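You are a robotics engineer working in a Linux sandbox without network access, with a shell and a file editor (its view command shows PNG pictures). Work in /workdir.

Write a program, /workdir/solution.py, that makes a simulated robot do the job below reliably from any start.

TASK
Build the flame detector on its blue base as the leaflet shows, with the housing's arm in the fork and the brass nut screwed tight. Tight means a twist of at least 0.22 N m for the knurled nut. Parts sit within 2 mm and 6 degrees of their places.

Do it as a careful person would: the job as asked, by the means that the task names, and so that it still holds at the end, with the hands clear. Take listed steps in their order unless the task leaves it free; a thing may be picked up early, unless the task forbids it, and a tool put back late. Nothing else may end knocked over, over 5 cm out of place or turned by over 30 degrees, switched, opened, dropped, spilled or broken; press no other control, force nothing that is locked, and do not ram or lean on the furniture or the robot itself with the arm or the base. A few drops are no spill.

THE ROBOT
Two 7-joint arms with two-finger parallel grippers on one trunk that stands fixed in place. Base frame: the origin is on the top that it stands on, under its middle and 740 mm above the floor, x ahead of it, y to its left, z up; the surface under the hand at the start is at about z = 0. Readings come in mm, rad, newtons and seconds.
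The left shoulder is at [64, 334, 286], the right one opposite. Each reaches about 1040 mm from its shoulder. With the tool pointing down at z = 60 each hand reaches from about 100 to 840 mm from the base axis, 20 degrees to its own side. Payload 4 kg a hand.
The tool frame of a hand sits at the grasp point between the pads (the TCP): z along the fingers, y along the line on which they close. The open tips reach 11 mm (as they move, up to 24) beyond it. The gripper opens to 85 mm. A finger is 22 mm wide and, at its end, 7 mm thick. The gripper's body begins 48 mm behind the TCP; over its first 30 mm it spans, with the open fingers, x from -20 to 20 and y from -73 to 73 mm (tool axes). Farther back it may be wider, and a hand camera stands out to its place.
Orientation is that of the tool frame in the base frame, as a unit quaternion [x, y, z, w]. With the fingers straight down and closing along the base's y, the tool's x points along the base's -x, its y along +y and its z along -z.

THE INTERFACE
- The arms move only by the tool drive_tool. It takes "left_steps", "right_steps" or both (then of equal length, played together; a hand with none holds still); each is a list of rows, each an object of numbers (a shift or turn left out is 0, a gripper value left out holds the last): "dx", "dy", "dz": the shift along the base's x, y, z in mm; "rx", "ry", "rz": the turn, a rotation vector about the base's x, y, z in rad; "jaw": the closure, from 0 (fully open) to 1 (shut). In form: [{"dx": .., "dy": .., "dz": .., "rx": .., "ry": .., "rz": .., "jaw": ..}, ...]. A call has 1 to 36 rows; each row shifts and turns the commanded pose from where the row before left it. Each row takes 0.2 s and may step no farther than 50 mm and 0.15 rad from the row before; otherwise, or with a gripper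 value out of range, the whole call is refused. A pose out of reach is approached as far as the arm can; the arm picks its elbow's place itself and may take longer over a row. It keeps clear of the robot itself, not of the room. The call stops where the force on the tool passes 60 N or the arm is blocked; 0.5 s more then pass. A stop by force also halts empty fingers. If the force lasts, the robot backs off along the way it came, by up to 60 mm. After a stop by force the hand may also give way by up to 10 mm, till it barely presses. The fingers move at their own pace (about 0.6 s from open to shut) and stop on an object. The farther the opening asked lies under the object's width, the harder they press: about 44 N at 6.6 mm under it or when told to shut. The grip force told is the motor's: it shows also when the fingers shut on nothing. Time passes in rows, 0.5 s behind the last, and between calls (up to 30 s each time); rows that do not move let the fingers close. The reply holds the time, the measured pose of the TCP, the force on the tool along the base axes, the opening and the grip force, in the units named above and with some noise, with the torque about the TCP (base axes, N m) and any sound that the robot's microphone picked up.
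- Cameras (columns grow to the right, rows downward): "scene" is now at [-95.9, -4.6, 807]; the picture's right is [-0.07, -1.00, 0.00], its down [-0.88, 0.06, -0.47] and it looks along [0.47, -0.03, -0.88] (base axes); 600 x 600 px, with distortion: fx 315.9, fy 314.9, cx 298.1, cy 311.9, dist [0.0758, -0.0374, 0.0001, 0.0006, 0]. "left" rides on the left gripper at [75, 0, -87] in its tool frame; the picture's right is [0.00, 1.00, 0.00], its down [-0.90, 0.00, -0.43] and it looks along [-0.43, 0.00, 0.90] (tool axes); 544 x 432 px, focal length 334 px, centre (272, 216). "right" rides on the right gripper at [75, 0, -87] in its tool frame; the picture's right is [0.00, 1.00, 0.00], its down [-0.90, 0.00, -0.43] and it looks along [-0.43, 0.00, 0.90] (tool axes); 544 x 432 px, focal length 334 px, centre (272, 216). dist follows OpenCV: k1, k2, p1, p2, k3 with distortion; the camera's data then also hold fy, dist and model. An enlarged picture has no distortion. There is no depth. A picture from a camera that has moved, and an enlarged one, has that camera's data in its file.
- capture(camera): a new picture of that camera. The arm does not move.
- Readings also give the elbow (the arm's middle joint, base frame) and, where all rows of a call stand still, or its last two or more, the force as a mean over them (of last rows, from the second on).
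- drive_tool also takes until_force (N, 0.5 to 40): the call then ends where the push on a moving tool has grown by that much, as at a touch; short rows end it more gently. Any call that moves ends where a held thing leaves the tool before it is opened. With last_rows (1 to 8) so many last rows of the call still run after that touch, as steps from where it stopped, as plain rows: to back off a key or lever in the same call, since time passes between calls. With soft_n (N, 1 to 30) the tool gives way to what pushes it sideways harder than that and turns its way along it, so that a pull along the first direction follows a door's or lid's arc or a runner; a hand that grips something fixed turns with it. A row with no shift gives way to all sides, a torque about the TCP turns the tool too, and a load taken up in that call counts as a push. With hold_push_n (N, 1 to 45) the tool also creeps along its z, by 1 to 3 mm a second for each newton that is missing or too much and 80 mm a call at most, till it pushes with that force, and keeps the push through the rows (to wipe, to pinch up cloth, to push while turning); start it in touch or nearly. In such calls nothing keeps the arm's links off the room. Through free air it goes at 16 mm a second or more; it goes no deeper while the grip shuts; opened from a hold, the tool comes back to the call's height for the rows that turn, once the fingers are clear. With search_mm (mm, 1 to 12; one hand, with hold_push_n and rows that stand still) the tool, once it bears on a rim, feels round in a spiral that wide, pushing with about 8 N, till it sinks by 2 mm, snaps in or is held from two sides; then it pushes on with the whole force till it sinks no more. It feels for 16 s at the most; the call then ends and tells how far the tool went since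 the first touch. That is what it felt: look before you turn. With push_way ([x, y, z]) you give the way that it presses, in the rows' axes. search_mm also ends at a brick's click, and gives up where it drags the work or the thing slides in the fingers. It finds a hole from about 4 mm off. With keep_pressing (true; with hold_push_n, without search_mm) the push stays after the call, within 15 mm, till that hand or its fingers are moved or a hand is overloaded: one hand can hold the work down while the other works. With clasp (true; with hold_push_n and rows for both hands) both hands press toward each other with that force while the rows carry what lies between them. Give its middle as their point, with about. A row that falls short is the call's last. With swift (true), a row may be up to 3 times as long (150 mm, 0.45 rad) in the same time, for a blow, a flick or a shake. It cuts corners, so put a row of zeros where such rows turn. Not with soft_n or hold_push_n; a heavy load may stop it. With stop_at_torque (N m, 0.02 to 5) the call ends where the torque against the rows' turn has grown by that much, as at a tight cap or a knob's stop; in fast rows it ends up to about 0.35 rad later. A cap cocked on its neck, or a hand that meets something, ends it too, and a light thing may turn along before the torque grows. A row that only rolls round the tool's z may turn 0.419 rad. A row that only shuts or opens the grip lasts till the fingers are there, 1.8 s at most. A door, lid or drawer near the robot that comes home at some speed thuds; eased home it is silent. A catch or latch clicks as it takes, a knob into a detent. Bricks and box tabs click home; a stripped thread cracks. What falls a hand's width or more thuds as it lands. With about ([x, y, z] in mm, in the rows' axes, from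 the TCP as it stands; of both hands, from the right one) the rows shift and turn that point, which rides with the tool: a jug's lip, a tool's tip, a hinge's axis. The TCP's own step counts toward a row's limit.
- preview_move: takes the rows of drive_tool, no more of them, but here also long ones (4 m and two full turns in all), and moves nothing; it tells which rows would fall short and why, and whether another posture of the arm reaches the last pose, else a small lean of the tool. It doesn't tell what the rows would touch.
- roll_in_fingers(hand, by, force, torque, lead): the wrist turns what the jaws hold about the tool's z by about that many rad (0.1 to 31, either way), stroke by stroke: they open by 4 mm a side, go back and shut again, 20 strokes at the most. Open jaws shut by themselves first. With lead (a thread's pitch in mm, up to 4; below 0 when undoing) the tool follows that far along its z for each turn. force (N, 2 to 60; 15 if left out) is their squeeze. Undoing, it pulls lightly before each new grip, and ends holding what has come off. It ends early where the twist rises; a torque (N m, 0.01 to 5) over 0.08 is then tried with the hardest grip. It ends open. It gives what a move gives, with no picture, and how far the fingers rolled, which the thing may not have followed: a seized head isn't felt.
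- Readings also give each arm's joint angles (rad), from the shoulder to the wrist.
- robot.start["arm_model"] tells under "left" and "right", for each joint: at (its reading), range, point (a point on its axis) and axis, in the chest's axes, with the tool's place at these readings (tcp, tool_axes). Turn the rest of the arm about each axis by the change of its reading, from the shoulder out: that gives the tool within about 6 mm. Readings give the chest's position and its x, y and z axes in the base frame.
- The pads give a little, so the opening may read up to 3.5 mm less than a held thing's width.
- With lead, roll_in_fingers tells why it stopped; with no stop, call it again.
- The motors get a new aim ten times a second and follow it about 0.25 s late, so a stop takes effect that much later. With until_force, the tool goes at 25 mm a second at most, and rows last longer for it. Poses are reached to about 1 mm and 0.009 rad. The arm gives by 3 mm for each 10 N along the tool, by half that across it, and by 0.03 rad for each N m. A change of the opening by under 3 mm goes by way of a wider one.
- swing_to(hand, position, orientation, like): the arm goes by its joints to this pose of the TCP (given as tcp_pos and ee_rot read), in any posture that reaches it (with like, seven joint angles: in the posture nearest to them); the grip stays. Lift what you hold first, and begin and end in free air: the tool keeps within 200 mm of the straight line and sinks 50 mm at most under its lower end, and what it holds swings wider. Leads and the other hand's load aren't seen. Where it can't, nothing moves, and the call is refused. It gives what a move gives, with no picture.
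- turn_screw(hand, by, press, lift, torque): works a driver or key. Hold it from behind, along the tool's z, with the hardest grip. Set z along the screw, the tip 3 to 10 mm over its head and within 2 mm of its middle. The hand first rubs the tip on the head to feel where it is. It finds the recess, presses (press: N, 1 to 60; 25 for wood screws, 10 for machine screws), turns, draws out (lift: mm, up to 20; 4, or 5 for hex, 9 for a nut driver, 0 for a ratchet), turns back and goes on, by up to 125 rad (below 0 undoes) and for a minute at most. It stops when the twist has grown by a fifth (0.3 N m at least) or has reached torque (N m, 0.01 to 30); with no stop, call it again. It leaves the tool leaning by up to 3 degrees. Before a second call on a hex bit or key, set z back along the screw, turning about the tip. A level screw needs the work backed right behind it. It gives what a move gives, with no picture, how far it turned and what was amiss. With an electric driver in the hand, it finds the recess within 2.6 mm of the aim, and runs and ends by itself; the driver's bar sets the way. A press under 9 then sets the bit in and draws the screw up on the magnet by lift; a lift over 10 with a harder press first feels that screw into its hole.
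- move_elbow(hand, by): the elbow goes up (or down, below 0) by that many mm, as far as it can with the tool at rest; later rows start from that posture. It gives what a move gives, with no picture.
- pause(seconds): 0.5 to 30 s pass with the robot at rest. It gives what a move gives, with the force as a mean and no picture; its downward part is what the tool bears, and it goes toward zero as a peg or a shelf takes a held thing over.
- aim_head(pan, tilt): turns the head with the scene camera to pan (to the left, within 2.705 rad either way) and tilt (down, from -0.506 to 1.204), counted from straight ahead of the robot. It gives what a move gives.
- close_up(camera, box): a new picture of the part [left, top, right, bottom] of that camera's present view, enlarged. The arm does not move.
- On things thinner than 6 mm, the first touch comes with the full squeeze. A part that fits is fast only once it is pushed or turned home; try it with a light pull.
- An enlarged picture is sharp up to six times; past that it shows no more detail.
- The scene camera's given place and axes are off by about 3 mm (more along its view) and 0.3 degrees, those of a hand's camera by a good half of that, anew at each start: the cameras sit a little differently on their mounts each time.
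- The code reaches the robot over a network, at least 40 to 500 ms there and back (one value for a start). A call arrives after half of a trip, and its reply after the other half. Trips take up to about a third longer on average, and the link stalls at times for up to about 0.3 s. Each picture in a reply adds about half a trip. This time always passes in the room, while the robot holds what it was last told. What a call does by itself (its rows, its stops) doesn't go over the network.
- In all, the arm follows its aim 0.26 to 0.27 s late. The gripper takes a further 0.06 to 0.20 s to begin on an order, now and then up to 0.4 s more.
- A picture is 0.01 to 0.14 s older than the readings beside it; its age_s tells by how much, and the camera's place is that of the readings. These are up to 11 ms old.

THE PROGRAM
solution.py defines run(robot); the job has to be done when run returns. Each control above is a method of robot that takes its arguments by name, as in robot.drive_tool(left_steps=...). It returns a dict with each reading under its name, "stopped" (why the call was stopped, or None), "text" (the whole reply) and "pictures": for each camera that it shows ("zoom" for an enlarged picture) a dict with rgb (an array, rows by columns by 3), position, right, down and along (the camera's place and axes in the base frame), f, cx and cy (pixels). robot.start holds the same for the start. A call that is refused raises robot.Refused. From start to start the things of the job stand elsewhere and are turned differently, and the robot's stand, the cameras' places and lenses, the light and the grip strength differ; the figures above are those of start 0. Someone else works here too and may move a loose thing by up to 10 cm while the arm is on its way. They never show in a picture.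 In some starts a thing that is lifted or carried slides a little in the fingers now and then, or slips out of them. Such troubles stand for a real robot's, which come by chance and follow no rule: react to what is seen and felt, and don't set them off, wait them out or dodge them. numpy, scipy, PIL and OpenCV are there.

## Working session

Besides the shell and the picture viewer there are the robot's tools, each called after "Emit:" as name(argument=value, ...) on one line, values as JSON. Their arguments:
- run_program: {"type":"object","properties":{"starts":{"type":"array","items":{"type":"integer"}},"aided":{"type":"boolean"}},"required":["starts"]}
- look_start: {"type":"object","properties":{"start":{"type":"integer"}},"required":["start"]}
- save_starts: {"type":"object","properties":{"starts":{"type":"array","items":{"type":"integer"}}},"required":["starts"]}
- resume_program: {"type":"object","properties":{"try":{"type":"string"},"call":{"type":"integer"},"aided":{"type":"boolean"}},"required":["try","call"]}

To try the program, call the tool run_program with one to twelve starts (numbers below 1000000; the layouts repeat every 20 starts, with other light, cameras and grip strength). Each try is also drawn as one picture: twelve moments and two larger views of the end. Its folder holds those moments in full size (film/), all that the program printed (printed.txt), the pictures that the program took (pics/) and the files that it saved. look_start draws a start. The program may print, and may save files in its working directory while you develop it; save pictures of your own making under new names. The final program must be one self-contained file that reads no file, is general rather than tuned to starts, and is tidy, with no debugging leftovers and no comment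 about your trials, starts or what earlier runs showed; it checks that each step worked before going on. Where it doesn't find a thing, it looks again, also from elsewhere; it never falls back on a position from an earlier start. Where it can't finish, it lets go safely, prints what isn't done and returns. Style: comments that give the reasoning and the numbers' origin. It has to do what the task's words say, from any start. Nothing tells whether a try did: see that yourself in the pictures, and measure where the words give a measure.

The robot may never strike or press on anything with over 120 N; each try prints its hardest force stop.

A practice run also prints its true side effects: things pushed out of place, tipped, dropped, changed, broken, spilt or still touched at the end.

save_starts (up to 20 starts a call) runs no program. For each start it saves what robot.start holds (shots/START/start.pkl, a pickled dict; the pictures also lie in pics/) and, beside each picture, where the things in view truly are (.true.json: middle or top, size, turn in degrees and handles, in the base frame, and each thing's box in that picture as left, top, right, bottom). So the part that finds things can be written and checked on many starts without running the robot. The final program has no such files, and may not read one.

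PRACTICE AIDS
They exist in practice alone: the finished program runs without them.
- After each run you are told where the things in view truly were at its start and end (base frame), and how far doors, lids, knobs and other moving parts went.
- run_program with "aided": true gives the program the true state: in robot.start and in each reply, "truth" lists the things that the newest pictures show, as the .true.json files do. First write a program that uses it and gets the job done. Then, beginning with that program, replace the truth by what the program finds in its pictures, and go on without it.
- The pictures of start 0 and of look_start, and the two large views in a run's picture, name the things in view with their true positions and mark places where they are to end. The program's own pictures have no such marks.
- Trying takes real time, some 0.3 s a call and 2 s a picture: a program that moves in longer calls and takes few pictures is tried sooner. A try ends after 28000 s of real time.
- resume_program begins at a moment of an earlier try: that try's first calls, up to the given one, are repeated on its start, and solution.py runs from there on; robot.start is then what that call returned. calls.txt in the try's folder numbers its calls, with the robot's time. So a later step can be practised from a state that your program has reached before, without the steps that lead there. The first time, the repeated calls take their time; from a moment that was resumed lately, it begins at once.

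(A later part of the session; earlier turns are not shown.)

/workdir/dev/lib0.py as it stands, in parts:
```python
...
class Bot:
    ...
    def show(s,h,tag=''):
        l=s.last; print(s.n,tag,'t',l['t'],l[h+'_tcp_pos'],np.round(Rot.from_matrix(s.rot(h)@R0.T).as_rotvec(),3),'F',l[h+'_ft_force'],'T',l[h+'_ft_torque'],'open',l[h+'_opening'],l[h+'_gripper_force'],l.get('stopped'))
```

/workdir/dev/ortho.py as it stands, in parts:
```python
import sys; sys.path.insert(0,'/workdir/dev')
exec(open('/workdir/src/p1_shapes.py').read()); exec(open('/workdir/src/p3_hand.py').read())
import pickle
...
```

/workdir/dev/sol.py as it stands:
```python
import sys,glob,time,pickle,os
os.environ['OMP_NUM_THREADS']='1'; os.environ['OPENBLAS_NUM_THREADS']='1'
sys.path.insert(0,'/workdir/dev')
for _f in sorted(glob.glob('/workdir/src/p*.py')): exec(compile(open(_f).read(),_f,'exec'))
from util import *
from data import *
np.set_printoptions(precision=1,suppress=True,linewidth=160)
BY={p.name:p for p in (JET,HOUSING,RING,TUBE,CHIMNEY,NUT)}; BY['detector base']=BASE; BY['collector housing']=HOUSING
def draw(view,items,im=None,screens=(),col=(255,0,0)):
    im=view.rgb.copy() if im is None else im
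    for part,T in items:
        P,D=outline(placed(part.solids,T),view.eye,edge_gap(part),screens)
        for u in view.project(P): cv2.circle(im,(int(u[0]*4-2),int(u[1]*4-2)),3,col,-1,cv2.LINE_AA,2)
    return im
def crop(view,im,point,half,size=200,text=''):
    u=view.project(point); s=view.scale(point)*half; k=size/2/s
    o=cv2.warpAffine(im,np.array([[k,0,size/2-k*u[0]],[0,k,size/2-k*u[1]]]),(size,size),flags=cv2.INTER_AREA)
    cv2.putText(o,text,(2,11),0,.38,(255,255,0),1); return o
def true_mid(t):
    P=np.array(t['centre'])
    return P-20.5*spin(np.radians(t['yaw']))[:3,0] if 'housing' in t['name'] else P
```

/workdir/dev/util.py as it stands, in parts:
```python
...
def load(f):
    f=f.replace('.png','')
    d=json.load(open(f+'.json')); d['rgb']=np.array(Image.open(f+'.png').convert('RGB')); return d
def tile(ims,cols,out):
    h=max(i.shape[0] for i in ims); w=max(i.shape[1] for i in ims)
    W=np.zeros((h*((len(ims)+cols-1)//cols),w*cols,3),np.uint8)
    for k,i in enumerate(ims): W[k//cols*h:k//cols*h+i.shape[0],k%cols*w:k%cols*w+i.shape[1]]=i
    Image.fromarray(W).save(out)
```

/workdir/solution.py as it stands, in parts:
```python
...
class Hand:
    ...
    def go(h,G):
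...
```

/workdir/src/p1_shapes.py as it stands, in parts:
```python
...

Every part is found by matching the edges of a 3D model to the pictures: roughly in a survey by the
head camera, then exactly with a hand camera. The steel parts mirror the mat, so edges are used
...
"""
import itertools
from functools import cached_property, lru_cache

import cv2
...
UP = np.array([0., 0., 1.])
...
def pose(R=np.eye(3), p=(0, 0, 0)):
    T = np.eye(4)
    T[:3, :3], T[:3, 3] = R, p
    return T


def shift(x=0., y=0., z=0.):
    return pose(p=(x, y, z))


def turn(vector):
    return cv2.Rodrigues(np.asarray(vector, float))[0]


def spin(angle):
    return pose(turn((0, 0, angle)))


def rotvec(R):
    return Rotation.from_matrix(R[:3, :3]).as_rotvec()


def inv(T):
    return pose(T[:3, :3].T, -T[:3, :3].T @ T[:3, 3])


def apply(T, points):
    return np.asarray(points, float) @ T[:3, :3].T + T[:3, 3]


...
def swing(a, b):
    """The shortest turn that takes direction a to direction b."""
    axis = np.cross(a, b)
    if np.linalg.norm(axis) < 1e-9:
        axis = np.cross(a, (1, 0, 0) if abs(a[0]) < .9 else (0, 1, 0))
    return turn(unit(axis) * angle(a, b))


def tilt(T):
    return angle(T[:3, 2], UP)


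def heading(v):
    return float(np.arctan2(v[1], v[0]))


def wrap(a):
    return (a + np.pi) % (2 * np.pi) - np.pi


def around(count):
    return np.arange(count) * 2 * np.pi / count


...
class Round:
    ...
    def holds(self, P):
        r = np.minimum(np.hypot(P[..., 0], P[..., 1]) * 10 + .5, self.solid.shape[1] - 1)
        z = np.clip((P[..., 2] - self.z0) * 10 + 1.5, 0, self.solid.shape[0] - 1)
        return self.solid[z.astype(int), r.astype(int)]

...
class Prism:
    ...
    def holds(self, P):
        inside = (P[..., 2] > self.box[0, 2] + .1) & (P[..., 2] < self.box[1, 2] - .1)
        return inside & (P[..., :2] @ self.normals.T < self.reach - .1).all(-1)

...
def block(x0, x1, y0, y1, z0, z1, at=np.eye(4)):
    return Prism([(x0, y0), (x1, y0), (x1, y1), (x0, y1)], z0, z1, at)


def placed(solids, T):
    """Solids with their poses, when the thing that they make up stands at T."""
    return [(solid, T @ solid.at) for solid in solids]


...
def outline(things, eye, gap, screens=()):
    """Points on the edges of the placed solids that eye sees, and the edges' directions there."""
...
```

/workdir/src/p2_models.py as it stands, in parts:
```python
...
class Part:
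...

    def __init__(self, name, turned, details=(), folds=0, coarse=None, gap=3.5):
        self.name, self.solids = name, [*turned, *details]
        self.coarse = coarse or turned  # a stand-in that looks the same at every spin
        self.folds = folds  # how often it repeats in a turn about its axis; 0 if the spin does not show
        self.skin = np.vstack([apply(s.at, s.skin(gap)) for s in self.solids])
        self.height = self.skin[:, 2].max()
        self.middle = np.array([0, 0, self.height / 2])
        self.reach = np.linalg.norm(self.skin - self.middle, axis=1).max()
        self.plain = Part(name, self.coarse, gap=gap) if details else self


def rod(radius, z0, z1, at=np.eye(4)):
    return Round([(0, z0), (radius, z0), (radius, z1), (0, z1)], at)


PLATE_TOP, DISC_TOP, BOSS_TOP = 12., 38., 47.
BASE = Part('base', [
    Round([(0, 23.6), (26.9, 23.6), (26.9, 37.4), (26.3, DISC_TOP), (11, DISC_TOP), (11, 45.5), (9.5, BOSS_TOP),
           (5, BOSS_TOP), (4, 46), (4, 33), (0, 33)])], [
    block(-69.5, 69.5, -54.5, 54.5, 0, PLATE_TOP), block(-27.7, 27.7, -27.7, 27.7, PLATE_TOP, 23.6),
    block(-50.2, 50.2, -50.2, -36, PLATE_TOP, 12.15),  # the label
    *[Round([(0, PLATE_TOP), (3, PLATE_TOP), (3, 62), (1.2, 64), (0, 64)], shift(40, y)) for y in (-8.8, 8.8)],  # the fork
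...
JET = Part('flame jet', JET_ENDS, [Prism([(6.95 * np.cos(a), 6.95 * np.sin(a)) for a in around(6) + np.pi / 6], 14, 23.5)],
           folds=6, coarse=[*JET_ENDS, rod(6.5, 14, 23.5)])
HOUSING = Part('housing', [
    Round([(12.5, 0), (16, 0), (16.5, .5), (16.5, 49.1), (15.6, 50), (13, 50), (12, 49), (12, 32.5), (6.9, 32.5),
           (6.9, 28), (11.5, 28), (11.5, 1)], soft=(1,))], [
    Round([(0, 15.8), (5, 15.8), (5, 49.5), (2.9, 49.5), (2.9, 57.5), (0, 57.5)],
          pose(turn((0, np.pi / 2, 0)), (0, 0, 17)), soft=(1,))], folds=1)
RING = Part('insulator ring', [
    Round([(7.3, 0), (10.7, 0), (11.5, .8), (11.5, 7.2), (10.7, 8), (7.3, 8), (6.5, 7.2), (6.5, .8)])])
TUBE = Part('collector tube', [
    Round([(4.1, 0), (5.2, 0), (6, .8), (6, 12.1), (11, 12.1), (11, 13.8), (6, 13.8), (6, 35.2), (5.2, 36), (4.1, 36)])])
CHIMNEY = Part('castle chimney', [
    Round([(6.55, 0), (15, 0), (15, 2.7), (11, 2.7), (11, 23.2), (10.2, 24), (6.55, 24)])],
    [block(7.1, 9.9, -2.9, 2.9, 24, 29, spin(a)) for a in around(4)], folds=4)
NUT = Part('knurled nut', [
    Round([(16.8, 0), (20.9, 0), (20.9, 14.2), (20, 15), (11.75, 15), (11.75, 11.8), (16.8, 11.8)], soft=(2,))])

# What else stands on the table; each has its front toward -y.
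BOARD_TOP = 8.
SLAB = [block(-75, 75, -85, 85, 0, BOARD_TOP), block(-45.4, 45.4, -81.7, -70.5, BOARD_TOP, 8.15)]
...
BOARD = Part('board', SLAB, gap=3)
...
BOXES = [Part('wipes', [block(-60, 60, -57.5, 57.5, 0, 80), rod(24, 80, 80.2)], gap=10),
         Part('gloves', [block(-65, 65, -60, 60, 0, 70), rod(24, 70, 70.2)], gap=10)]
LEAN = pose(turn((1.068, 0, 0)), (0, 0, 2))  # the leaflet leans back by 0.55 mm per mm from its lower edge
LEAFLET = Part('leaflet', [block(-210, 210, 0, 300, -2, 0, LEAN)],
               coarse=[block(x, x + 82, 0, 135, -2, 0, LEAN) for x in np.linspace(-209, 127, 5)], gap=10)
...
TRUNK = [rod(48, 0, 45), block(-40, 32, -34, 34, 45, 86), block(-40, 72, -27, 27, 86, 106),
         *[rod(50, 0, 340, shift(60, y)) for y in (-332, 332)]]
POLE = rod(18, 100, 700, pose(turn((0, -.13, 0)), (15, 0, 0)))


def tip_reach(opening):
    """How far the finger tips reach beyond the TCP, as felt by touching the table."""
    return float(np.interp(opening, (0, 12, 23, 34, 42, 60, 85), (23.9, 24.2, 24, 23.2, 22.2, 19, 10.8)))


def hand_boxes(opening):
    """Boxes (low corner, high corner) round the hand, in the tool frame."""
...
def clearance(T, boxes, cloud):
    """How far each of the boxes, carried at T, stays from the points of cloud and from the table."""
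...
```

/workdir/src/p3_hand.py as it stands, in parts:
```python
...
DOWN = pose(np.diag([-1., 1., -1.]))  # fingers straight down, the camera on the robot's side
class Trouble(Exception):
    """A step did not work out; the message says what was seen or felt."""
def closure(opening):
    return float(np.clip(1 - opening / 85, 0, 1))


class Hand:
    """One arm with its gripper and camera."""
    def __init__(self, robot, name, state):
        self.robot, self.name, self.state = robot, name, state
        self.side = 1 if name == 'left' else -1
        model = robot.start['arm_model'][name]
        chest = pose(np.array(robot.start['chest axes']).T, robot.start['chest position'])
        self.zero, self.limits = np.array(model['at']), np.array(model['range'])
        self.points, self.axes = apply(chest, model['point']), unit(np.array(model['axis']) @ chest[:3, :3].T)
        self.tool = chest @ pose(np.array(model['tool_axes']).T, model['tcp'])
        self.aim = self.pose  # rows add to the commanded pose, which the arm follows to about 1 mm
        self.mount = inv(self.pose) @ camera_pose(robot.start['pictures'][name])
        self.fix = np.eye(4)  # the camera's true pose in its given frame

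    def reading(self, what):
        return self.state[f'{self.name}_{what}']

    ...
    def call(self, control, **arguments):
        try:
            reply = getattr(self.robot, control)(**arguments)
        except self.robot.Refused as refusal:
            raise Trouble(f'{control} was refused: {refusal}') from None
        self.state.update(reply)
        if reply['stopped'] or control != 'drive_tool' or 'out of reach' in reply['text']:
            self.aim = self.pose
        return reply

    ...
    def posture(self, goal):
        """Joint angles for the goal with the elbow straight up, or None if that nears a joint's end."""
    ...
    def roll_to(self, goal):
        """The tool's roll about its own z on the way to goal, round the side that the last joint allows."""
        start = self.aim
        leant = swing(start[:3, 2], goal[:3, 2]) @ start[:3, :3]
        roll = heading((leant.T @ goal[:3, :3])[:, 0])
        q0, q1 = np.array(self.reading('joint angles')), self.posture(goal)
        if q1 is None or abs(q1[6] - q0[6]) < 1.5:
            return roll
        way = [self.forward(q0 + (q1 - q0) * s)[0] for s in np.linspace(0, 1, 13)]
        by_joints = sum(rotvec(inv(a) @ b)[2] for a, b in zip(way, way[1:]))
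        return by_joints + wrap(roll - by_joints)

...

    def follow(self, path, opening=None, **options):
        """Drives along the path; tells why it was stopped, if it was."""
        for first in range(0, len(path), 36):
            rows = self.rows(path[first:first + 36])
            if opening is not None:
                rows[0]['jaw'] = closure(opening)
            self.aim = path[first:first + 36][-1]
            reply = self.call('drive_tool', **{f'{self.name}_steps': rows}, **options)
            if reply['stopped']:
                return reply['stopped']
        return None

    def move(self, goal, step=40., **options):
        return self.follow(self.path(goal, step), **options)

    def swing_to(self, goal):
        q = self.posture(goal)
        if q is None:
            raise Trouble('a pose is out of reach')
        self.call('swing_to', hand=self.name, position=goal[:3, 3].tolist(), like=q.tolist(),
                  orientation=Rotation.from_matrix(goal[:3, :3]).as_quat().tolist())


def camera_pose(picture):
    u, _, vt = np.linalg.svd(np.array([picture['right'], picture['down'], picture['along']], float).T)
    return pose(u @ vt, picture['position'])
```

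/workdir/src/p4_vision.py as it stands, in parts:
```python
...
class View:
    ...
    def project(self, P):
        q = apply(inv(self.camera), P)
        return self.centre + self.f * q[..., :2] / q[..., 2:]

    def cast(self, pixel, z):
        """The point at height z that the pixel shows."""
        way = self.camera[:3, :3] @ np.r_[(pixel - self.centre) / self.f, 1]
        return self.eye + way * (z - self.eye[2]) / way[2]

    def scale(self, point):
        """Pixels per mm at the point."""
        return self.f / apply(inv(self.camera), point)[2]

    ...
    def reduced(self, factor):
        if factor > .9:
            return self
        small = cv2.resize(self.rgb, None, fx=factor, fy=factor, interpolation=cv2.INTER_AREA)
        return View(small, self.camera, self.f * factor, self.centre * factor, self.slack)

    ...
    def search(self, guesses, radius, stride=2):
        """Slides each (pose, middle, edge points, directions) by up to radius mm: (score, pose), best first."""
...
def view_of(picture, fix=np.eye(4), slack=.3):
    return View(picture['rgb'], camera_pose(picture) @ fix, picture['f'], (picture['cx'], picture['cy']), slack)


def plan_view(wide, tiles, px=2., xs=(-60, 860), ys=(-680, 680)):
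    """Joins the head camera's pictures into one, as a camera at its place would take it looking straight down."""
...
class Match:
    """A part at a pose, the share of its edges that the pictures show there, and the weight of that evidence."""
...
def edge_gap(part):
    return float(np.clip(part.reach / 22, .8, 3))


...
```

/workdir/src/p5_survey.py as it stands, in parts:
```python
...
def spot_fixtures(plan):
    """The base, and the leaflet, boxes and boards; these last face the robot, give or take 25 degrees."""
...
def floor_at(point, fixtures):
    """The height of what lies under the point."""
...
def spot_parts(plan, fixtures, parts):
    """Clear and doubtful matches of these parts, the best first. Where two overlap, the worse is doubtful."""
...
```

```bash
cd /workdir
python3 - <<'E'
s=open('src/p3_hand.py').read()
s=s.replace("""        self.fix = np.eye(4)  # the camera's true pose in its given frame
""","""        self.fix = None  # the camera's true pose in its given frame, once that has been measured
        self.load = None  # what the fingers hold, as a match in the tool frame
        self.parked = False
""")
s=s.replace('''    def swing_to(self, goal):''','''    def settle(self, goal, within=.3):
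        """Moves to goal and takes out what the joints' friction leaves, about 1 mm."""
        for _ in range(5):
            stop = self.move(goal, 25)
            if stop:
                raise Trouble(f'the {self.name} arm was stopped: {stop}')
            error = np.linalg.norm(self.pose[:3, 3] - goal[:3, 3])
            if error < within and np.linalg.norm(rotvec(self.pose @ inv(goal))) < .02 * within:
                break
            self.aim = self.pose
        if error > within + 2:
            raise Trouble(f'the {self.name} arm stays {error:.0f} mm short of a pose')
        self.aim = goal

    def feel(self, goal, force, step=2.):
        """Moves to goal in short rows; tells whether a touch of that many newtons stopped it."""
        return bool(self.move(goal, step, until_force=force))

    def jaws(self, opening):
        self.call('drive_tool', **{f'{self.name}_steps': [{'jaw': closure(opening)}]})

    def fingers(self):
        """The fingers as placed solids, for what they hide from the camera."""
        return [(block(*box.T.ravel()), self.pose) for box in hand_boxes(self.opening)[:6]]

    def look(self, point, half):
        """A close-up that reaches half (mm) to each side of the point."""
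        fix = np.eye(4) if self.fix is None else self.fix
        picture = self.robot.start['pictures'][self.name]
        size = np.array(picture['rgb'].shape[1::-1])
        q = apply(inv(self.pose @ self.mount @ fix), point)
        reach = np.minimum(picture['f'] * half / max(q[2], 30) * size / size.min(), size / 2)
        middle = np.clip((picture['cx'], picture['cy']) + picture['f'] * q[:2] / max(q[2], 30), reach, size - reach)
        reply = self.robot.close_up(camera=self.name, box=np.r_[middle - reach, middle + reach].tolist())
        return view_of(reply['pictures']['zoom'], fix)

    def swing_to(self, goal):''')
open('src/p3_hand.py','w').write(s)
s=open('src/p2_models.py').read()
s=s.replace('''
# What else stands''','''
# How each part is held: its width there, the height on its axis of the middle of the grip, and how far the
# finger tips reach past that. They stay just clear of the boss, the arm, the housing's rim and the flanges.
HOLDS = {JET: (12, 19.5, 4), HOUSING: (33, 36, 12), RING: (23, 5.6, 2.2), TUBE: (12, 30, 6.5), CHIMNEY: (22, 14, 8),
         NUT: (41.8, 8, 5)}

# The leaflet's steps. Heights are those of the part's lower end over the base's underside: seat where it belongs,
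# entry where it first meets its guide, and latest where it is held well enough by that to be let go.
Step = namedtuple('Step', 'part guide seat entry latest')
STEPS = [Step(JET, BASE, 33, 47, 41), Step(HOUSING, BASE, 38, 52, 42), Step(RING, HOUSING, 70.4, 88, 86.8),
         Step(TUBE, HOUSING, 66.3, 79, 74.5), Step(RING, TUBE, 80.1, 102.3, 90), Step(CHIMNEY, TUBE, 88.1, 102.3, 96),
         Step(NUT, CHIMNEY, 87, 105.5, 92)]

# What else stands''')
open('src/p2_models.py','w').write(s)
s=open('src/p1_shapes.py').read()
s=s.replace("import itertools\n","import itertools\nfrom collections import namedtuple\n")
open('src/p1_shapes.py','w').write(s)
E
cat > src/p6_plan.py <<'E'


# ---------------------------------------------------------------- choosing grips and ways

BACK = 65.  # from this far back along the tool, the camera sees a part clear of the fingers
SPARE = 9.  # the fingers open this much wider than the part
NEED = np.array([.6, 1.5, 3] * 2 + [5] * 7)  # least gap for each of hand_boxes; the pads' corners are really round


@lru_cache(None)
def grips(part):
    """Poses of the tool on the part, with a cost that grows as they slant or leave the middle of the pads."""
    width, height, depth = HOLDS[part]
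    found = []
    for pitch, across, inset in itertools.product(np.radians([0, 10, 20, 32, 45, 57, 90, 135, 180]), (0, 4, -4, 7, -7),
                                                  sorted({depth, min(depth, 3.5)})):
        for sign in (1, -1) if 0 < pitch < 3 else (1,):
            G = shift(z=height) @ DOWN @ pose(turn((0, sign * pitch, 0))) @ shift(-across, 0, inset - tip_reach(width))
            found.append((4 * pitch + .25 * abs(across) + (inset < depth), G))
    return sorted(found, key=lambda f: f[0])


def with_load(hand, opening=None):
    """hand_boxes, and a box round what the hand holds."""
    boxes = hand_boxes(hand.opening if opening is None else opening)
    if not hand.load:
        return boxes
    skin = apply(hand.load.pose, hand.load.part.skin)
    return np.array([*boxes, (skin.min(0), skin.max(0))])


def nearby(cloud, point):
    return cloud[np.linalg.norm(cloud[:, :2] - point[:2], axis=1) < 120 + 1.5 * cloud[:, 2]]


def strain(hand, T):
    """A cost for how near the arm is to its limits at T, or None if it cannot be there."""
    q = hand.posture(T) if -T[2, 2] > .45 else None  # a flatter tool would bring the forearm down to the table
    if q is None:
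        return None
    margin = np.minimum(q - hand.limits[:, 0], hand.limits[:, 1] - q)
    return float((np.maximum(0, 1 - margin / (.6, .6, .6, .25, .6, .4, 1.1)) ** 2).sum() * 3 + 4 * max(0, .75 - q[3]))


def access(hand, T, opening, cloud):
    """The cost of bringing the tool to T along its z with that opening, or None if it would touch something."""
    boxes = hand_boxes(opening)
    if (clearance(T, boxes, cloud) < NEED).any():
        return None
    costs = [strain(hand, T), strain(hand, T @ shift(z=-BACK))]
    if None in costs or any((clearance(T @ shift(z=-d), boxes, cloud) < NEED).any() for d in (12, 35, BACK)):
        return None
    tips = apply(T, (0, 0, tip_reach(opening)))[2]
    room = clearance(shift(z=50) @ T, boxes, cloud[cloud[:, 2] > tips - .5] + 50 * UP)  # beside the hand, not under it
    return max(costs) + 4 * float((np.maximum(0, 1 - room / (3 * NEED + 6)) ** 2).max())


def spins(part, T):
    """Turns about the part's axis at which it may be gripped; on a leaning part, two close level."""
    if part is JET and tilt(T) < .8:
        return [a + b for a in around(6) + np.pi / 6 for b in (0, .2, -.2)]  # on the flats of its hexagon
    return around(24) + heading(T[2, :2])


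def landing(hand, part, G, seats, slack, cloud):
    """For the part gripped at G, the best of the seats: (cost, seat, how far over it the fingers have to stop)."""
    opening, best = HOLDS[part][0] + SPARE, None
    boxes = hand_boxes(opening)
    for seat in seats:
        for short in np.arange(0, slack + .01, .5) if (clearance(shift(z=slack) @ seat @ G, boxes, cloud) >= NEED).all() else ():
            if (clearance(shift(z=short) @ seat @ G, boxes, cloud) >= NEED).all():
                cost = access(hand, shift(z=short) @ seat @ G, opening, cloud)
                if cost is not None:
                    yield cost + .05 * short, seat, short
                break
E
python3 - <<'E'
s=open('/workdir/src/p6_plan.py').read()
a=s.index("def landing(")
s=s[:a]+'''def landings(hand, part, G, seats, slack, cloud):
    """The seats that the part, gripped at G, can be taken to: (cost, seat, how far over it the fingers must stop)."""
    opening = HOLDS[part][0] + SPARE
    boxes = hand_boxes(opening)
    for seat in seats:
        def clear(short):
            return (clearance(shift(z=short) @ seat @ G, boxes, cloud) >= NEED).all()
        if clear(slack):
            short = 0 if clear(0) else slack - next(s for s in np.arange(0, slack + 1, .5) if not clear(slack - s - .5))
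            cost = access(hand, shift(z=short) @ seat @ G, opening, cloud)
            if cost is not None:
                yield cost + .05 * short, seat, short


def choose_grip(hands, thing, cloud, seats, slack, seat_cloud):
    """The cheapest (hand, grip) that can take the thing to one of the seats; hands maps each hand to its cost."""
    part, best, least = thing.part, None, np.inf
    width = HOLDS[part][0]
    cloud, shut = nearby(cloud, thing.middle), hand_boxes(width + 2.5)
    for base_cost, G in grips(part):
        if base_cost + min(hands.values()) >= least:
            break
        onward = {}
        for a, (hand, cost) in itertools.product(spins(part, thing.pose), hands.items()):
            grip = spin(a) @ G
            T = thing.pose @ grip
            cost += base_cost + .15 * abs(wrap(heading(T[:3, 0]) - heading(hand.pose[:3, 0]))) * (not hand.parked)
            if cost >= least or -T[2, 2] < .45 or clearance(shift(z=500) @ grip, shut, part.skin + 500 * UP).min() < .2:
                continue
            here = access(hand, T, width + SPARE, cloud)
            if here is None or cost + here >= least:
                continue
            key = hand, round(float(a % (2 * np.pi / part.folds)), 2) if part.folds else 0
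            if key not in onward:
                onward[key] = min((f[0] for f in landings(hand, part, grip, seats, slack, seat_cloud)), default=np.inf)
            if cost + here + onward[key] < least:
                best, least = (hand, grip), cost + here + onward[key]
    return best
'''
open('/workdir/src/p6_plan.py','w').write(s)
E
cat > src/p7_job.py <<'E'


# ---------------------------------------------------------------- the job

class Job:
    """What is known of the table, and the steps that change it."""

    def __init__(self, robot):
        self.robot, self.state = robot, dict(robot.start)
        self.hands = [Hand(robot, name, self.state) for name in ('left', 'right')]
        self.base, self.fixtures = None, []
        self.built = []  # the parts in place, with their poses in the base's frame
        self.loose, self.doubtful = [], []

    # -- what is where

    def stack(self):
        return [self.base, *(Match(m.part, self.base.pose @ m.pose) for m in self.built)]

    def solids(self, but=None):
        return [s for m in self.stack() if m.part is not but for s in placed(m.part.solids, m.pose)]

    def cloud(self, but=None):
        """Points on everything that the hands must not touch."""
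        things = [*self.fixtures, *(self.stack() if self.base else []), *(m for m in self.loose if m is not but)]
        points = [BODY, *(apply(m.pose, m.part.skin) for m in things)]
        points += [apply(m.pose, TISSUE) for m in things if m.part in BOXES]
        points = np.vstack(points)
        return points[points[:, 2] > 1]

    def survey(self):
        """Takes both arms out of the head camera's sight and finds everything that is not yet built in."""
        for hand in sorted(self.hands, key=lambda h: -h.side * h.pose[1, 3]):
            self.park(hand)
        self.robot.aim_head(pan=0, tilt=1.15)
        wide = self.robot.capture(camera='scene')['pictures']['scene']
        lens = np.array([[wide['f'], 0, wide['cx']], [0, wide.get('fy', wide['f']), wide['cy']], [0, 0, 1]])
        tiles = []
        for x, y in itertools.product((90, 290, 490), (-375, -125, 125, 375)):  # each is enlarged about six times
            corners = apply(inv(camera_pose(wide)), [(x + a, y + b, 0) for a in (-105, 105) for b in (-130, 130)])
            pixels = cv2.projectPoints(corners, np.zeros(3), np.zeros(3), lens,
                                       np.array(wide.get('dist', np.zeros(5)), float))[0][:, 0]
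            box = np.clip(np.r_[pixels.min(0), pixels.max(0)], 0, np.tile(wide['rgb'].shape[1::-1], 2))
            tiles.append(self.robot.close_up(camera='scene', box=box.tolist())['pictures']['zoom'])
        plan = plan_view(wide, tiles)
        base, others = spot_fixtures(plan)
        if base.share < .35:
            raise Trouble('the blue base is not in sight')
        self.base, self.fixtures = base, [m for m in others if m.share > .25 or m.part is LEAFLET]
        wanted = list(dict.fromkeys(step.part for step in STEPS[len(self.built):]))
        clear, self.doubtful = spot_parts(plan, [*self.stack(), *self.fixtures], wanted)
        self.loose = []
        for match in clear:
            have = sum(m.part is match.part for m in self.loose)
            need = sum(step.part is match.part for step in STEPS[len(self.built):])
            (self.loose if have < need else self.doubtful).append(match)
        self.doubtful.sort(key=lambda m: -m.score)
        self.surveyed = True

    def follow_base(self, T):
        """Takes a hand camera's pose of the base. The first after a survey also shows the head camera's error."""
        error = T[:3, 3] - self.base.pose[:3, 3]
        if self.surveyed and np.linalg.norm(error) < 18:
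            for match in (*self.fixtures, *self.loose, *self.doubtful):
                match.pose = shift(*error[:2]) @ match.pose
        self.base.pose, self.surveyed = T, False

    # -- getting about

    def park(self, hand):
        """High up and out to its side, the hand hides nothing and leaves room for the other."""
        if not hand.parked:
            if self.base:
                self.travel(hand, shift(300, 400 * hand.side, 300) @ spin(np.pi) @ DOWN, False)
            else:
                hand.move(shift(-40, 0, 380 - hand.pose[2, 3]) @ hand.pose)
            hand.swing_to(shift(300, 480 * hand.side, 360) @ spin(np.pi) @ DOWN)
            hand.parked = True

    def travel(self, hand, goal, alone=True, opening=None, but=None):
        """Takes the hand to goal by the lowest way that clears everything and that the arm can follow."""
        for other in self.hands if alone else ():
            if other is not hand:
                self.park(other)
        hand.aim, hand.parked = hand.pose, False
        start, roll, cloud = hand.aim, hand.roll_to(goal), self.cloud(but)
        boxes = with_load(hand, max(hand.opening, opening or 0))
        need = np.minimum(14, np.minimum(clearance(start, boxes, cloud), clearance(goal, boxes, cloud)) - 1.5)
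        hubs = [(x, y) for x in (260, 180) for y in ((start[1, 3] + goal[1, 3]) / 2, 0)] + [(380, start[1, 3])]
        for hub, height in itertools.product([None, *hubs], (0, 110, 140, 175, 220, 300)):
            first, last = (shift(z=max(0, height - T[2, 3])) @ T for T in (start, goal))
            between = hand.path(last, 30, first, roll)
            if hub:
                share = 1 - np.abs(np.linspace(-1, 1, len(between) + 1))[1:]
                bend = np.r_[hub - (first[:2, 3] + last[:2, 3]) / 2, 0]
                between = [shift(*bend * s) @ T for s, T in zip(share, between)]
            path = [start]
            for T in [first, *between, goal]:
                path += hand.path(T, 35, path[-1]) if np.abs(T - path[-1]).max() > 1e-6 else []
            path = path[1:]
            if all((clearance(T, boxes, cloud) >= need).all() for T in path[::-1]) and hand.can_follow(path):
                stop = hand.follow(path, opening)
                if stop:
                    raise Trouble(f'the {hand.name} arm was stopped on its way: {stop}')
                hand.settle(goal, 2)
                return
        raise Trouble(f'the {hand.name} hand has no clear way')

    def vantages(self, hand, point, distance):
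        """Free poses that have the point that far down the tool's axis, the easiest first."""
        found, cloud = [], nearby(self.cloud(), point)
        for pitch, back in itertools.product((0, .25, -.25), (distance, distance + 45)):
            for a in around(16):
                T = shift(*point) @ spin(a) @ DOWN @ pose(turn((0, pitch, 0))) @ shift(z=-back)
                cost = strain(hand, T)
                if cost is not None and clearance(T, with_load(hand), cloud).min() > 12:
                    found.append((cost + .2 * abs(wrap(heading(T[:3, 0]) - heading(hand.pose[:3, 0]))), T))
            if len(found) > 4:
                break
        return [T for _, T in sorted(found, key=lambda f: f[0])]

    # -- measuring

    def see_base(self, view, screens, radius):
        """The base in a hand camera's view, within radius of where it was."""
        T = self.base.pose
        P, D = outline(placed(BASE.solids, T), view.eye, 3, screens)
        P, D = apply(inv(T), P), D @ T[:3, :3]
        turns = np.arange(-.1, .11, .025) if radius < 30 else np.arange(-.7, .71, .035)
        small = view.reduced(1 / view.scale(self.base.middle))
        T = small.search([(T @ spin(a), P.mean(0), P, D) for a in turns], radius, 1 if radius < 30 else 2)[0][1]
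        return fit(BASE, T, [view], LEVEL, screens, start=1.5)

    def calibrate(self, hand):
        """Views of the base with the wrist turned far apart tell the camera's error from the base's place."""
        views, headings = [], []
        for _ in range(3):
            choices = self.vantages(hand, apply(self.base.pose, (0, 0, 40)), 125)
            if not choices:
                raise Trouble('the base cannot be looked at')
            self.travel(hand, max(choices[:10], key=lambda T: min([abs(wrap(heading(T[:3, 0]) - h)) for h in headings],
                                                                  default=0)))
            headings.append(heading(hand.pose[:3, 0]))
            views.append(hand.look(apply(self.base.pose, (0, 0, 25)), 88))
            match = self.see_base(views[-1], self.solids(BASE) + hand.fingers(), 20)
            if match.share < .4:
                raise Trouble('the base is not where it was seen')
            views[-1].found = match.pose
        T = pose(views[0].found[:3, :3], np.mean([v.found[:3, 3] for v in views], 0) * (1, 1, 0))
        given = views[0].camera
        # The cameras are off by about 2 mm and 0.2 degrees.
        match = fit(BASE, T, views, LEVEL, self.solids(BASE), start=2.5, mount=(2, 2, 2.5, .004, .004, .004))
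        if match.share < .4:
            raise Trouble('the views of the base do not agree')
        hand.fix = inv(given) @ views[0].camera
        self.follow_base(match.pose)

    def rest_level(self, match, views, screens):
        """If the part stands upright on the mat, a board or the plate, that fixes its height."""
        T = match.pose
        if match.part is RING and T[2, 2] < 0:
            T = match.pose = T @ shift(z=RING.height) @ pose(np.diag([1., -1., -1.]))
        floor = min((0, BOARD_TOP, PLATE_TOP), key=lambda z: abs(z - T[2, 3]) + 2 * (z == PLATE_TOP))
        if tilt(T) > .07 or abs(T[2, 3] - floor) > 4:
            return match
        middle = views[-1].cast(views[-1].project(match.middle), floor + match.part.middle[2])
        upright = pose(swing(T[:3, 2], UP) @ T[:3, :3], middle - match.part.middle)
        level = fit(match.part, upright, views, LEVEL, screens, start=.5)
        return level if level.share > match.share - .07 else match

    def sight(self, hand, part, point, radius):
        """Looks for the part near the point from where the hand is; gives the match and the view."""
        view = hand.look(point, radius + part.reach)
        screens = hand.fingers() + self.solids()
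        floor = floor_at(point, [self.base, *self.fixtures])
        match = recognise(part, view, view.reduced(2 / view.scale(point)), point, radius, floor, ANYHOW, screens, 8)
        return self.rest_level(match, [view], screens), view

    def find(self, part):
        """Confirms one of the survey's matches of the part with a hand camera."""
        for guess in [m for m in self.loose + self.doubtful if m.part is part][:5]:
            point = guess.middle
            for hand in sorted(self.hands, key=lambda h: self.effort(h, point)):
                if self.vantages(hand, point, 85):
                    break
            else:
                continue
            if hand.fix is None:
                self.calibrate(hand)
                point = guess.middle
            self.travel(hand, self.vantages(hand, point, 85)[0], opening=60)
            match, view = self.sight(hand, part, point, 16)
            self.loose = [m for m in self.loose if m is not guess]
            self.doubtful = [m for m in self.doubtful if m is not guess]
            if match.share > SEEN:
                match.views = [view]
                self.loose = [match] + [m for m in self.loose if np.linalg.norm((m.middle - match.middle)[:2]) > 10]
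                return match
        raise Trouble(f'the {part.name} is not where it was seen')

    def effort(self, hand, point):
        """A cost of using this hand there: the arms work best 300 to 600 mm from their feet."""
        distance = np.linalg.norm(point[:2] - hand.points[0, :2])
        return max(0, 290 - distance) / 30 + max(0, distance - 560) / 70 + distance / 1e3 + .5 * hand.parked + .5 * (hand.fix is None)

    def check(self, hand, thing):
        """Measures the thing again from where the hand is now."""
        view = hand.look(thing.middle, thing.part.reach + 8)
        screens = hand.fingers() + self.solids()
        views = thing.views[-1:] + [view]
        match = self.rest_level(fit(thing.part, thing.pose, views, FREE, screens, start=1), views, screens)
        if match.share < SEEN:
            raise Trouble(f'the {thing.part.name} is no longer where it was seen')
        thing.pose, thing.views = match.pose, views

    def check_load(self, hand, view=None, spread=(1.5, .3, .7, .01, .08, .08)):
        """Measures how the part sits in the fingers: they centre it along y, but it may slide or pivot on them."""
        part, tool = hand.load.part, hand.pose
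        if abs(hand.opening - HOLDS[part][0]) > 4.5:
            hand.load = None
            raise Trouble(f'the {part.name} is not in the fingers')
        T = tool @ hand.load.pose
        view = view or hand.look(apply(T, part.middle), part.reach + 10)
        match = fit(part, T, [view], spread, hand.fingers(), tool[:3, :3], start=1.2)
        if match.share < SEEN:
            raise Trouble(f'the {part.name} sits in the fingers otherwise than it was taken')
        hand.load = Match(part, inv(tool) @ match.pose)

    # -- taking and putting

    def seats(self, step, axis=None):
        """The step's seat at each spin that looks as in the leaflet."""
        T = shift(z=step.seat) if axis is None else shift(*axis, step.seat)
        return [self.base.pose @ T @ spin(a) for a in around(step.part.folds or 12)]

    def pick(self, hand, thing, grip):
        part, width = thing.part, HOLDS[thing.part][0]
        if hand.fix is None:
            self.calibrate(hand)
        self.travel(hand, thing.pose @ grip @ shift(z=-BACK), opening=width + SPARE + 6)
        self.check(hand, thing)
        depth = ((apply(inv(grip), part.skin)[:, 2].min() - tip_reach(width) - 6))
        hand.move(thing.pose @ grip @ shift(z=max(depth, -BACK)), opening=width + SPARE)
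        hand.settle(thing.pose @ grip @ shift(z=max(depth, -BACK)), .6)
        if hand.feel(thing.pose @ grip, 5, 4):
            raise Trouble(f'the fingers touched something on their way to the {part.name}')
        hand.settle(thing.pose @ grip, .5)
        self.check(hand, thing)
        held = inv(hand.pose) @ thing.pose
        hand.jaws(width - 7)
        self.loose = [m for m in self.loose if m is not thing]
        hand.load = Match(part, shift(y=-apply(held, (0, 0, HOLDS[part][1]))[1]) @ held)
        if hand.move(hand.aim @ shift(z=-30), 10):
            raise Trouble(f'the {part.name} did not come away with the fingers')
        self.check_load(hand)

    def find_axis(self, hand, step, view):
        """Where the step's guide stands, in the base's frame. It has some play, so it is measured itself."""
        screens = hand.fingers() + placed(hand.load.part.solids, hand.pose @ hand.load.pose)
        guide = next(m for m in self.stack()[::-1] if m.part is step.guide)
        match = fit(guide.part, guide.pose, [view], LEVEL, screens + self.solids(guide.part), start=1.2)
        if match.share < .4:
            raise Trouble('the base is not where it was')
        if guide.part is BASE:
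            self.follow_base(match.pose)
        return apply(inv(self.base.pose), match.pose[:3, 3])[:2]

    def insert(self, hand, step):
        part = step.part
        options = list(landings(hand, part, inv(hand.load.pose), self.seats(step), step.latest - step.seat,
                                nearby(self.cloud(), self.base.middle)))
        if not options:
            raise Trouble(f'the {part.name} cannot be put in as it is held')
        _, seat, short = min(options, key=lambda o: o[0] + .3 * abs(hand.roll_to(o[1] @ inv(hand.load.pose))))
        seat = inv(self.base.pose) @ seat
        top = max(m.pose[2, 3] + m.part.height for m in self.stack())

        def tool(z, axis=(0, 0)):
            return self.base.pose @ shift(*axis, z - step.seat) @ seat @ inv(hand.load.pose)

        self.travel(hand, tool(top + 14))
        for attempt in range(3):
            view = hand.look(apply(self.base.pose, (0, 0, top + 5)), 60 if step.guide is BASE else 42)
            self.check_load(hand, view)
            axis = self.find_axis(hand, step, view)
            hand.settle(tool(top + 4, axis), .6)
            hand.feel(tool(step.entry + 3, axis), 6, 4)
            hand.settle(tool(step.entry + 3, axis))
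            hand.feel(tool(step.seat + (short or -1.5), axis), 8, 1.5)
            z = (hand.pose @ hand.load.pose)[2, 3]
            if z < min(step.latest, step.seat + short + 2) + .5:
                break
            hand.settle(tool(top + 14, axis), 1)
        else:
            raise Trouble(f'the {part.name} does not go in')
        built = inv(self.base.pose) @ hand.pose @ hand.load.pose
        hand.jaws(HOLDS[part][0] + SPARE)
        hand.load = None
        return Match(part, shift(*axis, step.seat) @ spin(heading(built[:3, 0])))

    def inspect(self, hand, put):
        """Backs the hand off and measures the part in its place."""
        T = self.base.pose @ put.pose
        hand.move(shift(z=25) @ hand.aim, 8)
        hand.move(shift(z=20) @ hand.aim, opening=70)
        view = hand.look(apply(T, put.part.middle), put.part.reach + 12)
        return fit(put.part, T, [view], (.4, .4, 3, .1, .1, .1), self.solids() + hand.fingers(), start=1.2)

    def build(self, step):
        thing = self.find(step.part)
        hands = {hand: self.effort(hand, thing.middle) for hand in self.hands}
        choice = choose_grip(hands, thing, self.cloud(thing), self.seats(step), step.latest - step.seat,
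                             nearby(self.cloud(thing), self.base.middle))
        if not choice:
            raise Trouble(f'the {step.part.name} cannot be gripped where it is')
        hand, grip = choice
        self.pick(hand, thing, grip)
        put = self.insert(hand, step)
        seen = self.inspect(hand, put)
        self.built.append(put)
        return hand

    def run(self):
        self.survey()
        for step in STEPS:
            self.build(step)
E
python3 - <<'E'
s=open('/workdir/src/p2_models.py').read()
s=s.replace('''POLE = rod(18, 100, 700, pose(turn((0, -.13, 0)), (15, 0, 0)))
''','''BODY = np.vstack([apply(s.at, s.skin(6)) for s in TRUNK[:3]] +
                 [apply(s.at, s.skin(14)) for s in (*TRUNK[3:], rod(18, 100, 700, pose(turn((0, -.13, 0)), (15, 0, 0))))])
''')
s=s.replace("LEAN = pose(","TISSUE = rod(28, 70, 110).skin(10)  # it sticks out of each box\nLEAN = pose(")
open('/workdir/src/p2_models.py','w').write(s)
s=open('/workdir/src/p3_hand.py').read()
s=s.replace('''    def follow(self''','''    def can_follow(self, path):
        """Asks the robot, which also knows its own body and the other arm."""
        every = len(path) // 36 + 1
        rows = self.rows(path[(len(path) - 1) % every::every])
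        return not rows or 'fall short' not in self.robot.preview_move(**{f'{self.name}_steps': rows})['text']

    def follow(self''')
open('/workdir/src/p3_hand.py','w').write(s)
E
cat > dev/trace_tail.py <<'E'


# ======== development tracing (not part of the final program)
import time, pickle, traceback, sys
from PIL import Image
np.set_printoptions(precision=1, suppress=True, linewidth=200)
_log = open('log.txt', 'w', buffering=1)
_n = [0, 0]
def L(*a): print(*a, file=_log)
def _P(T): return '%s t%.1f h%.0f' % (T[:3, 3], np.degrees(min(tilt(T), np.pi - tilt(T))), np.degrees(heading(T[:3, 0])))
class _Spy:
    def __init__(s, r): s._r = r
    def __getattr__(s, k):
        f = getattr(s._r, k)
        if k in ('start', 'Refused'): return f
        def g(**a):
            _n[0] += 1
            r = f(**a)
            if r.get('truth'): s.truth = r['truth']
            if r.get('sound') or 'sound' in r['text'].lower() or 'leant' in r['text']: L('   TEXT', [l for l in r['text'].split('\n') if 'sound' in l.lower() or 'leant' in l])
            return r
        return g
_call = Hand.call
def _c(self, control, **a):
    rows = a.get(self.name + '_steps', [])
    aim = self.aim
    r = _call(self, control, **a)
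    L('  #%d t%.0f %s %s n%d %s -> %s err %s rot %.1f F %s op %.1f gf %.0f q3 %.2f q7 %.2f %s' % (_n[0], r['t'], self.name[0], control[:5], len(rows), {k: v for k, v in a.items() if k in ('until_force', 'by', 'torque', 'hold_push_n')} or '', _P(self.pose), self.pose[:3, 3] - aim[:3, 3], np.degrees(np.linalg.norm(rotvec(self.pose @ inv(aim)))), np.array(self.reading('ft_force')), self.opening, self.reading('gripper_force'), self.reading('joint angles')[2], self.reading('joint angles')[6], (r['stopped'] or '')[:90]))
    if control not in ('drive_tool', 'swing_to') or 'out of reach' in r['text']: L('     ', ' '.join(l for l in r['text'].split('\n') if not l.startswith(('left_', 'right_', 'chest', 'head', 't:')))[:600])
    return r
Hand.call = _c
_fit = fit
_depth = [0]
def _draw(part, T, view, screens, text):
    im = view.rgb.copy()
    for u in view.project(outline(placed(part.solids, T), view.eye, edge_gap(part), screens)[0]): cv2.circle(im, (int(u[0] * 4 - 2), int(u[1] * 4 - 2)), 3, (255, 0, 0), -1, cv2.LINE_AA, 2)
    _n[1] += 1
    cv2.putText(im, '%d %s' % (_n[1], text), (3, 16), 0, .55, (255, 255, 0), 1)
    Image.fromarray(im).save('v%03d.jpg' % _n[1], quality=88)
def _f(part, T, views, spread=FREE, screens=(), *a, **k):
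    m = _fit(part, T, views, spread, screens, *a, **k)
    if not _depth[0]:
        who = sys._getframe(1).f_code.co_name
        _draw(part, m.pose, views[-1], screens, '%s %.2f' % (who, m.share))
        L('   fit v%d %s %s sh %.2f sc %.0f %s moved %s' % (_n[1], who, part.name, m.share, m.score, _P(m.pose), m.pose[:3, 3] - T[:3, 3]))
    return m
fit = _f
def _quiet(f, show=False):
    def g(*a, **k):
        _depth[0] += 1; t0 = time.process_time()
        try: r = f(*a, **k)
        finally: _depth[0] -= 1
        if show and not _depth[0]:
            _draw(r.part, r.pose, a[1], (), 'recognise %.2f' % r.share)
            L('   recognise v%d %s sh %.2f sc %.0f %s tilt %.0f' % (_n[1], r.part.name, r.share, r.score, _P(r.pose), np.degrees(tilt(r.pose))))
        return r
    return g
recognise = _quiet(recognise, True); spot_fixtures = _quiet(spot_fixtures); spot_parts = _quiet(spot_parts)
def _wrap(name):
    f = getattr(Job, name)
    def g(self, *a, **k):
        t0 = time.process_time()
        if name not in ('travel',): L('>', name, *[getattr(getattr(x, 'part', x), 'name', '') for x in a])
        try: r = f(self, *a, **k)
        except Trouble as t:
            if not hasattr(t, 'told'): t.told = 1; L('!! TROUBLE in', name, t)
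            raise
        if name == 'survey':
            for m in [self.base] + self.loose: L('   ', m.part.name, '%.2f %.0f' % (m.share, m.score), _P(m.pose))
        if name == 'calibrate': L('    fix', a[0].fix[:3, 3], np.degrees(rotvec(a[0].fix)) * 10, _P(self.base.pose))
        if name == 'check_load': L('    load', _P(a[0].load.pose))
        if time.process_time() - t0 > 3 and name != 'build': L('   (%s cpu %.0f)' % (name, time.process_time() - t0))
        return r
    setattr(Job, name, g)
for _k in [k for k, v in vars(Job).items() if callable(v) and k not in ('__init__', 'run', 'stack', 'solids', 'cloud', 'effort', 'seats', 'vantages', 'follow_base', 'rest_level', 'see_base', 'park')]: _wrap(_k)
_cg = choose_grip
def choose_grip(*a, **k):
    t0 = time.process_time(); r = _cg(*a, **k)
    L('   grip', r and (r[0].name, _P(r[1]), 'world', _P(a[1].pose @ r[1])), 'cpu %.1f' % (time.process_time() - t0))
    return r
_run = globals().get('run')
def run(robot):
    spy = _Spy(robot)
    try: (_run or (lambda r: Job(r).run()))(spy)
    except Exception:
        L(traceback.format_exc()); print(traceback.format_exc()[-400:])
    L('calls', _n[0], 'cpu', time.process_time())
E
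cat > mk.sh <<'E'
#!/bin/sh
# mk.sh [tail files]: builds solution.py from src/ (and development tails)
cd /workdir; cat src/p*.py "$@" > solution.py; python3 -c "import ast;ast.parse(open('solution.py').read())"
E
chmod +x mk.sh; ./mk.sh dev/trace_tail.py; cd /tmp && python3 -c "
import time;t=time.time();exec(open('/workdir/solution.py').read());print(len(BODY),len(BASE.skin),len(BOARD.skin),len(HOUSING.skin),len(grips(JET)))"
```

```text
4104 5598 6784 1340 160
```

Emit:
run_program(starts=[12])

```text
start 12: the program ran to its end; ended at 120 s after 94 calls; force stops 0; side effects: fid housing is still touched; picture: runs/011_start12/film.png
truly, at the start (base frame, mm): detector base middle [366.0, 46.0, 33.0], turned 2.0 degrees; flame jet middle [325.0, -279.0, 18.0], turned 67.0 degrees; collector housing middle [278.0, 204.0, 33.0], turned -90.0 degrees; insulator ring middle [306.0, -112.0, 4.0], turned 16.0 degrees; collector tube middle [246.0, -203.0, 26.0], turned 37.0 degrees; insulator ring middle [270.0, -280.0, 9.0], turned -16.0 degrees; castle chimney middle [385.0, 177.0, 23.0], turned -151.0 degrees; knurled nut middle [404.0, 349.0, 8.0], turned 132.0 degrees; flame detector leaflet middle [569.0, 1.0, 133.0], turned -92.0 degrees; green wipes box middle [580.0, 385.0, 40.0], turned -82.0 degrees; detector small parts board middle [310.0, -200.0, 11.0], turned -90.0 degrees; detector metal parts board middle [310.0, 200.0, 4.0], turned -90.0 degrees; purple glove carton middle [580.0, -385.0, 35.0], turned -96.0 degrees; centrifuge stop key middle [452.0, 804.0, 166.0], slid to -0.0 (shut 0.0, open 2.0)
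truly, at the end (base frame, mm): detector base middle [366.0, 46.0, 33.0], turned 2.0 degrees; flame jet middle [366.0, 46.0, 53.0], turned 61.0 degrees; collector housing middle [276.0, 204.0, 62.0], turned -94.0 degrees; insulator ring middle [306.0, -112.0, 4.0], turned 16.0 degrees; collector tube middle [246.0, -203.0, 26.0], turned 37.0 degrees; insulator ring middle [270.0, -280.0, 9.0], turned -16.0 degrees; castle chimney middle [385.0, 177.0, 23.0], turned -151.0 degrees; knurled nut middle [404.0, 349.0, 8.0], turned 132.0 degrees; detector metal parts board middle [310.0, 200.0, 4.0], turned -90.0 degrees; green wipes box middle [580.0, 385.0, 40.0], turned -82.0 degrees; flame detector leaflet middle [569.0, 1.0, 133.0], turned -92.0 degrees; centrifuge stop key middle [452.0, 804.0, 166.0], slid to -0.0 (shut 0.0, open 2.0); detector small parts board middle [310.0, -200.0, 11.0], turned -90.0 degrees
truly, parts that move: centrifuge stop key slides from 0 (shut) to 2 (open) mm: -0 at the start, -0 to -0 on the way, -0 at the end
le "solution.py", line 1242, in pick
    self.check_load(hand)
    ~~~~~~~~~~~~~~~^^^^^^
  File "solution.py", line 1377, in g
    try: r = f(self, *a, **k)
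             ~^^^^^^^^^^^^^^^
  File "solution.py", line 1213, in check_load
    raise Trouble(f'the {part.name} sits in the fingers otherwise than it was taken')
<run_path>.Trouble: the housing sits in the fingers otherwise than it was taken
```

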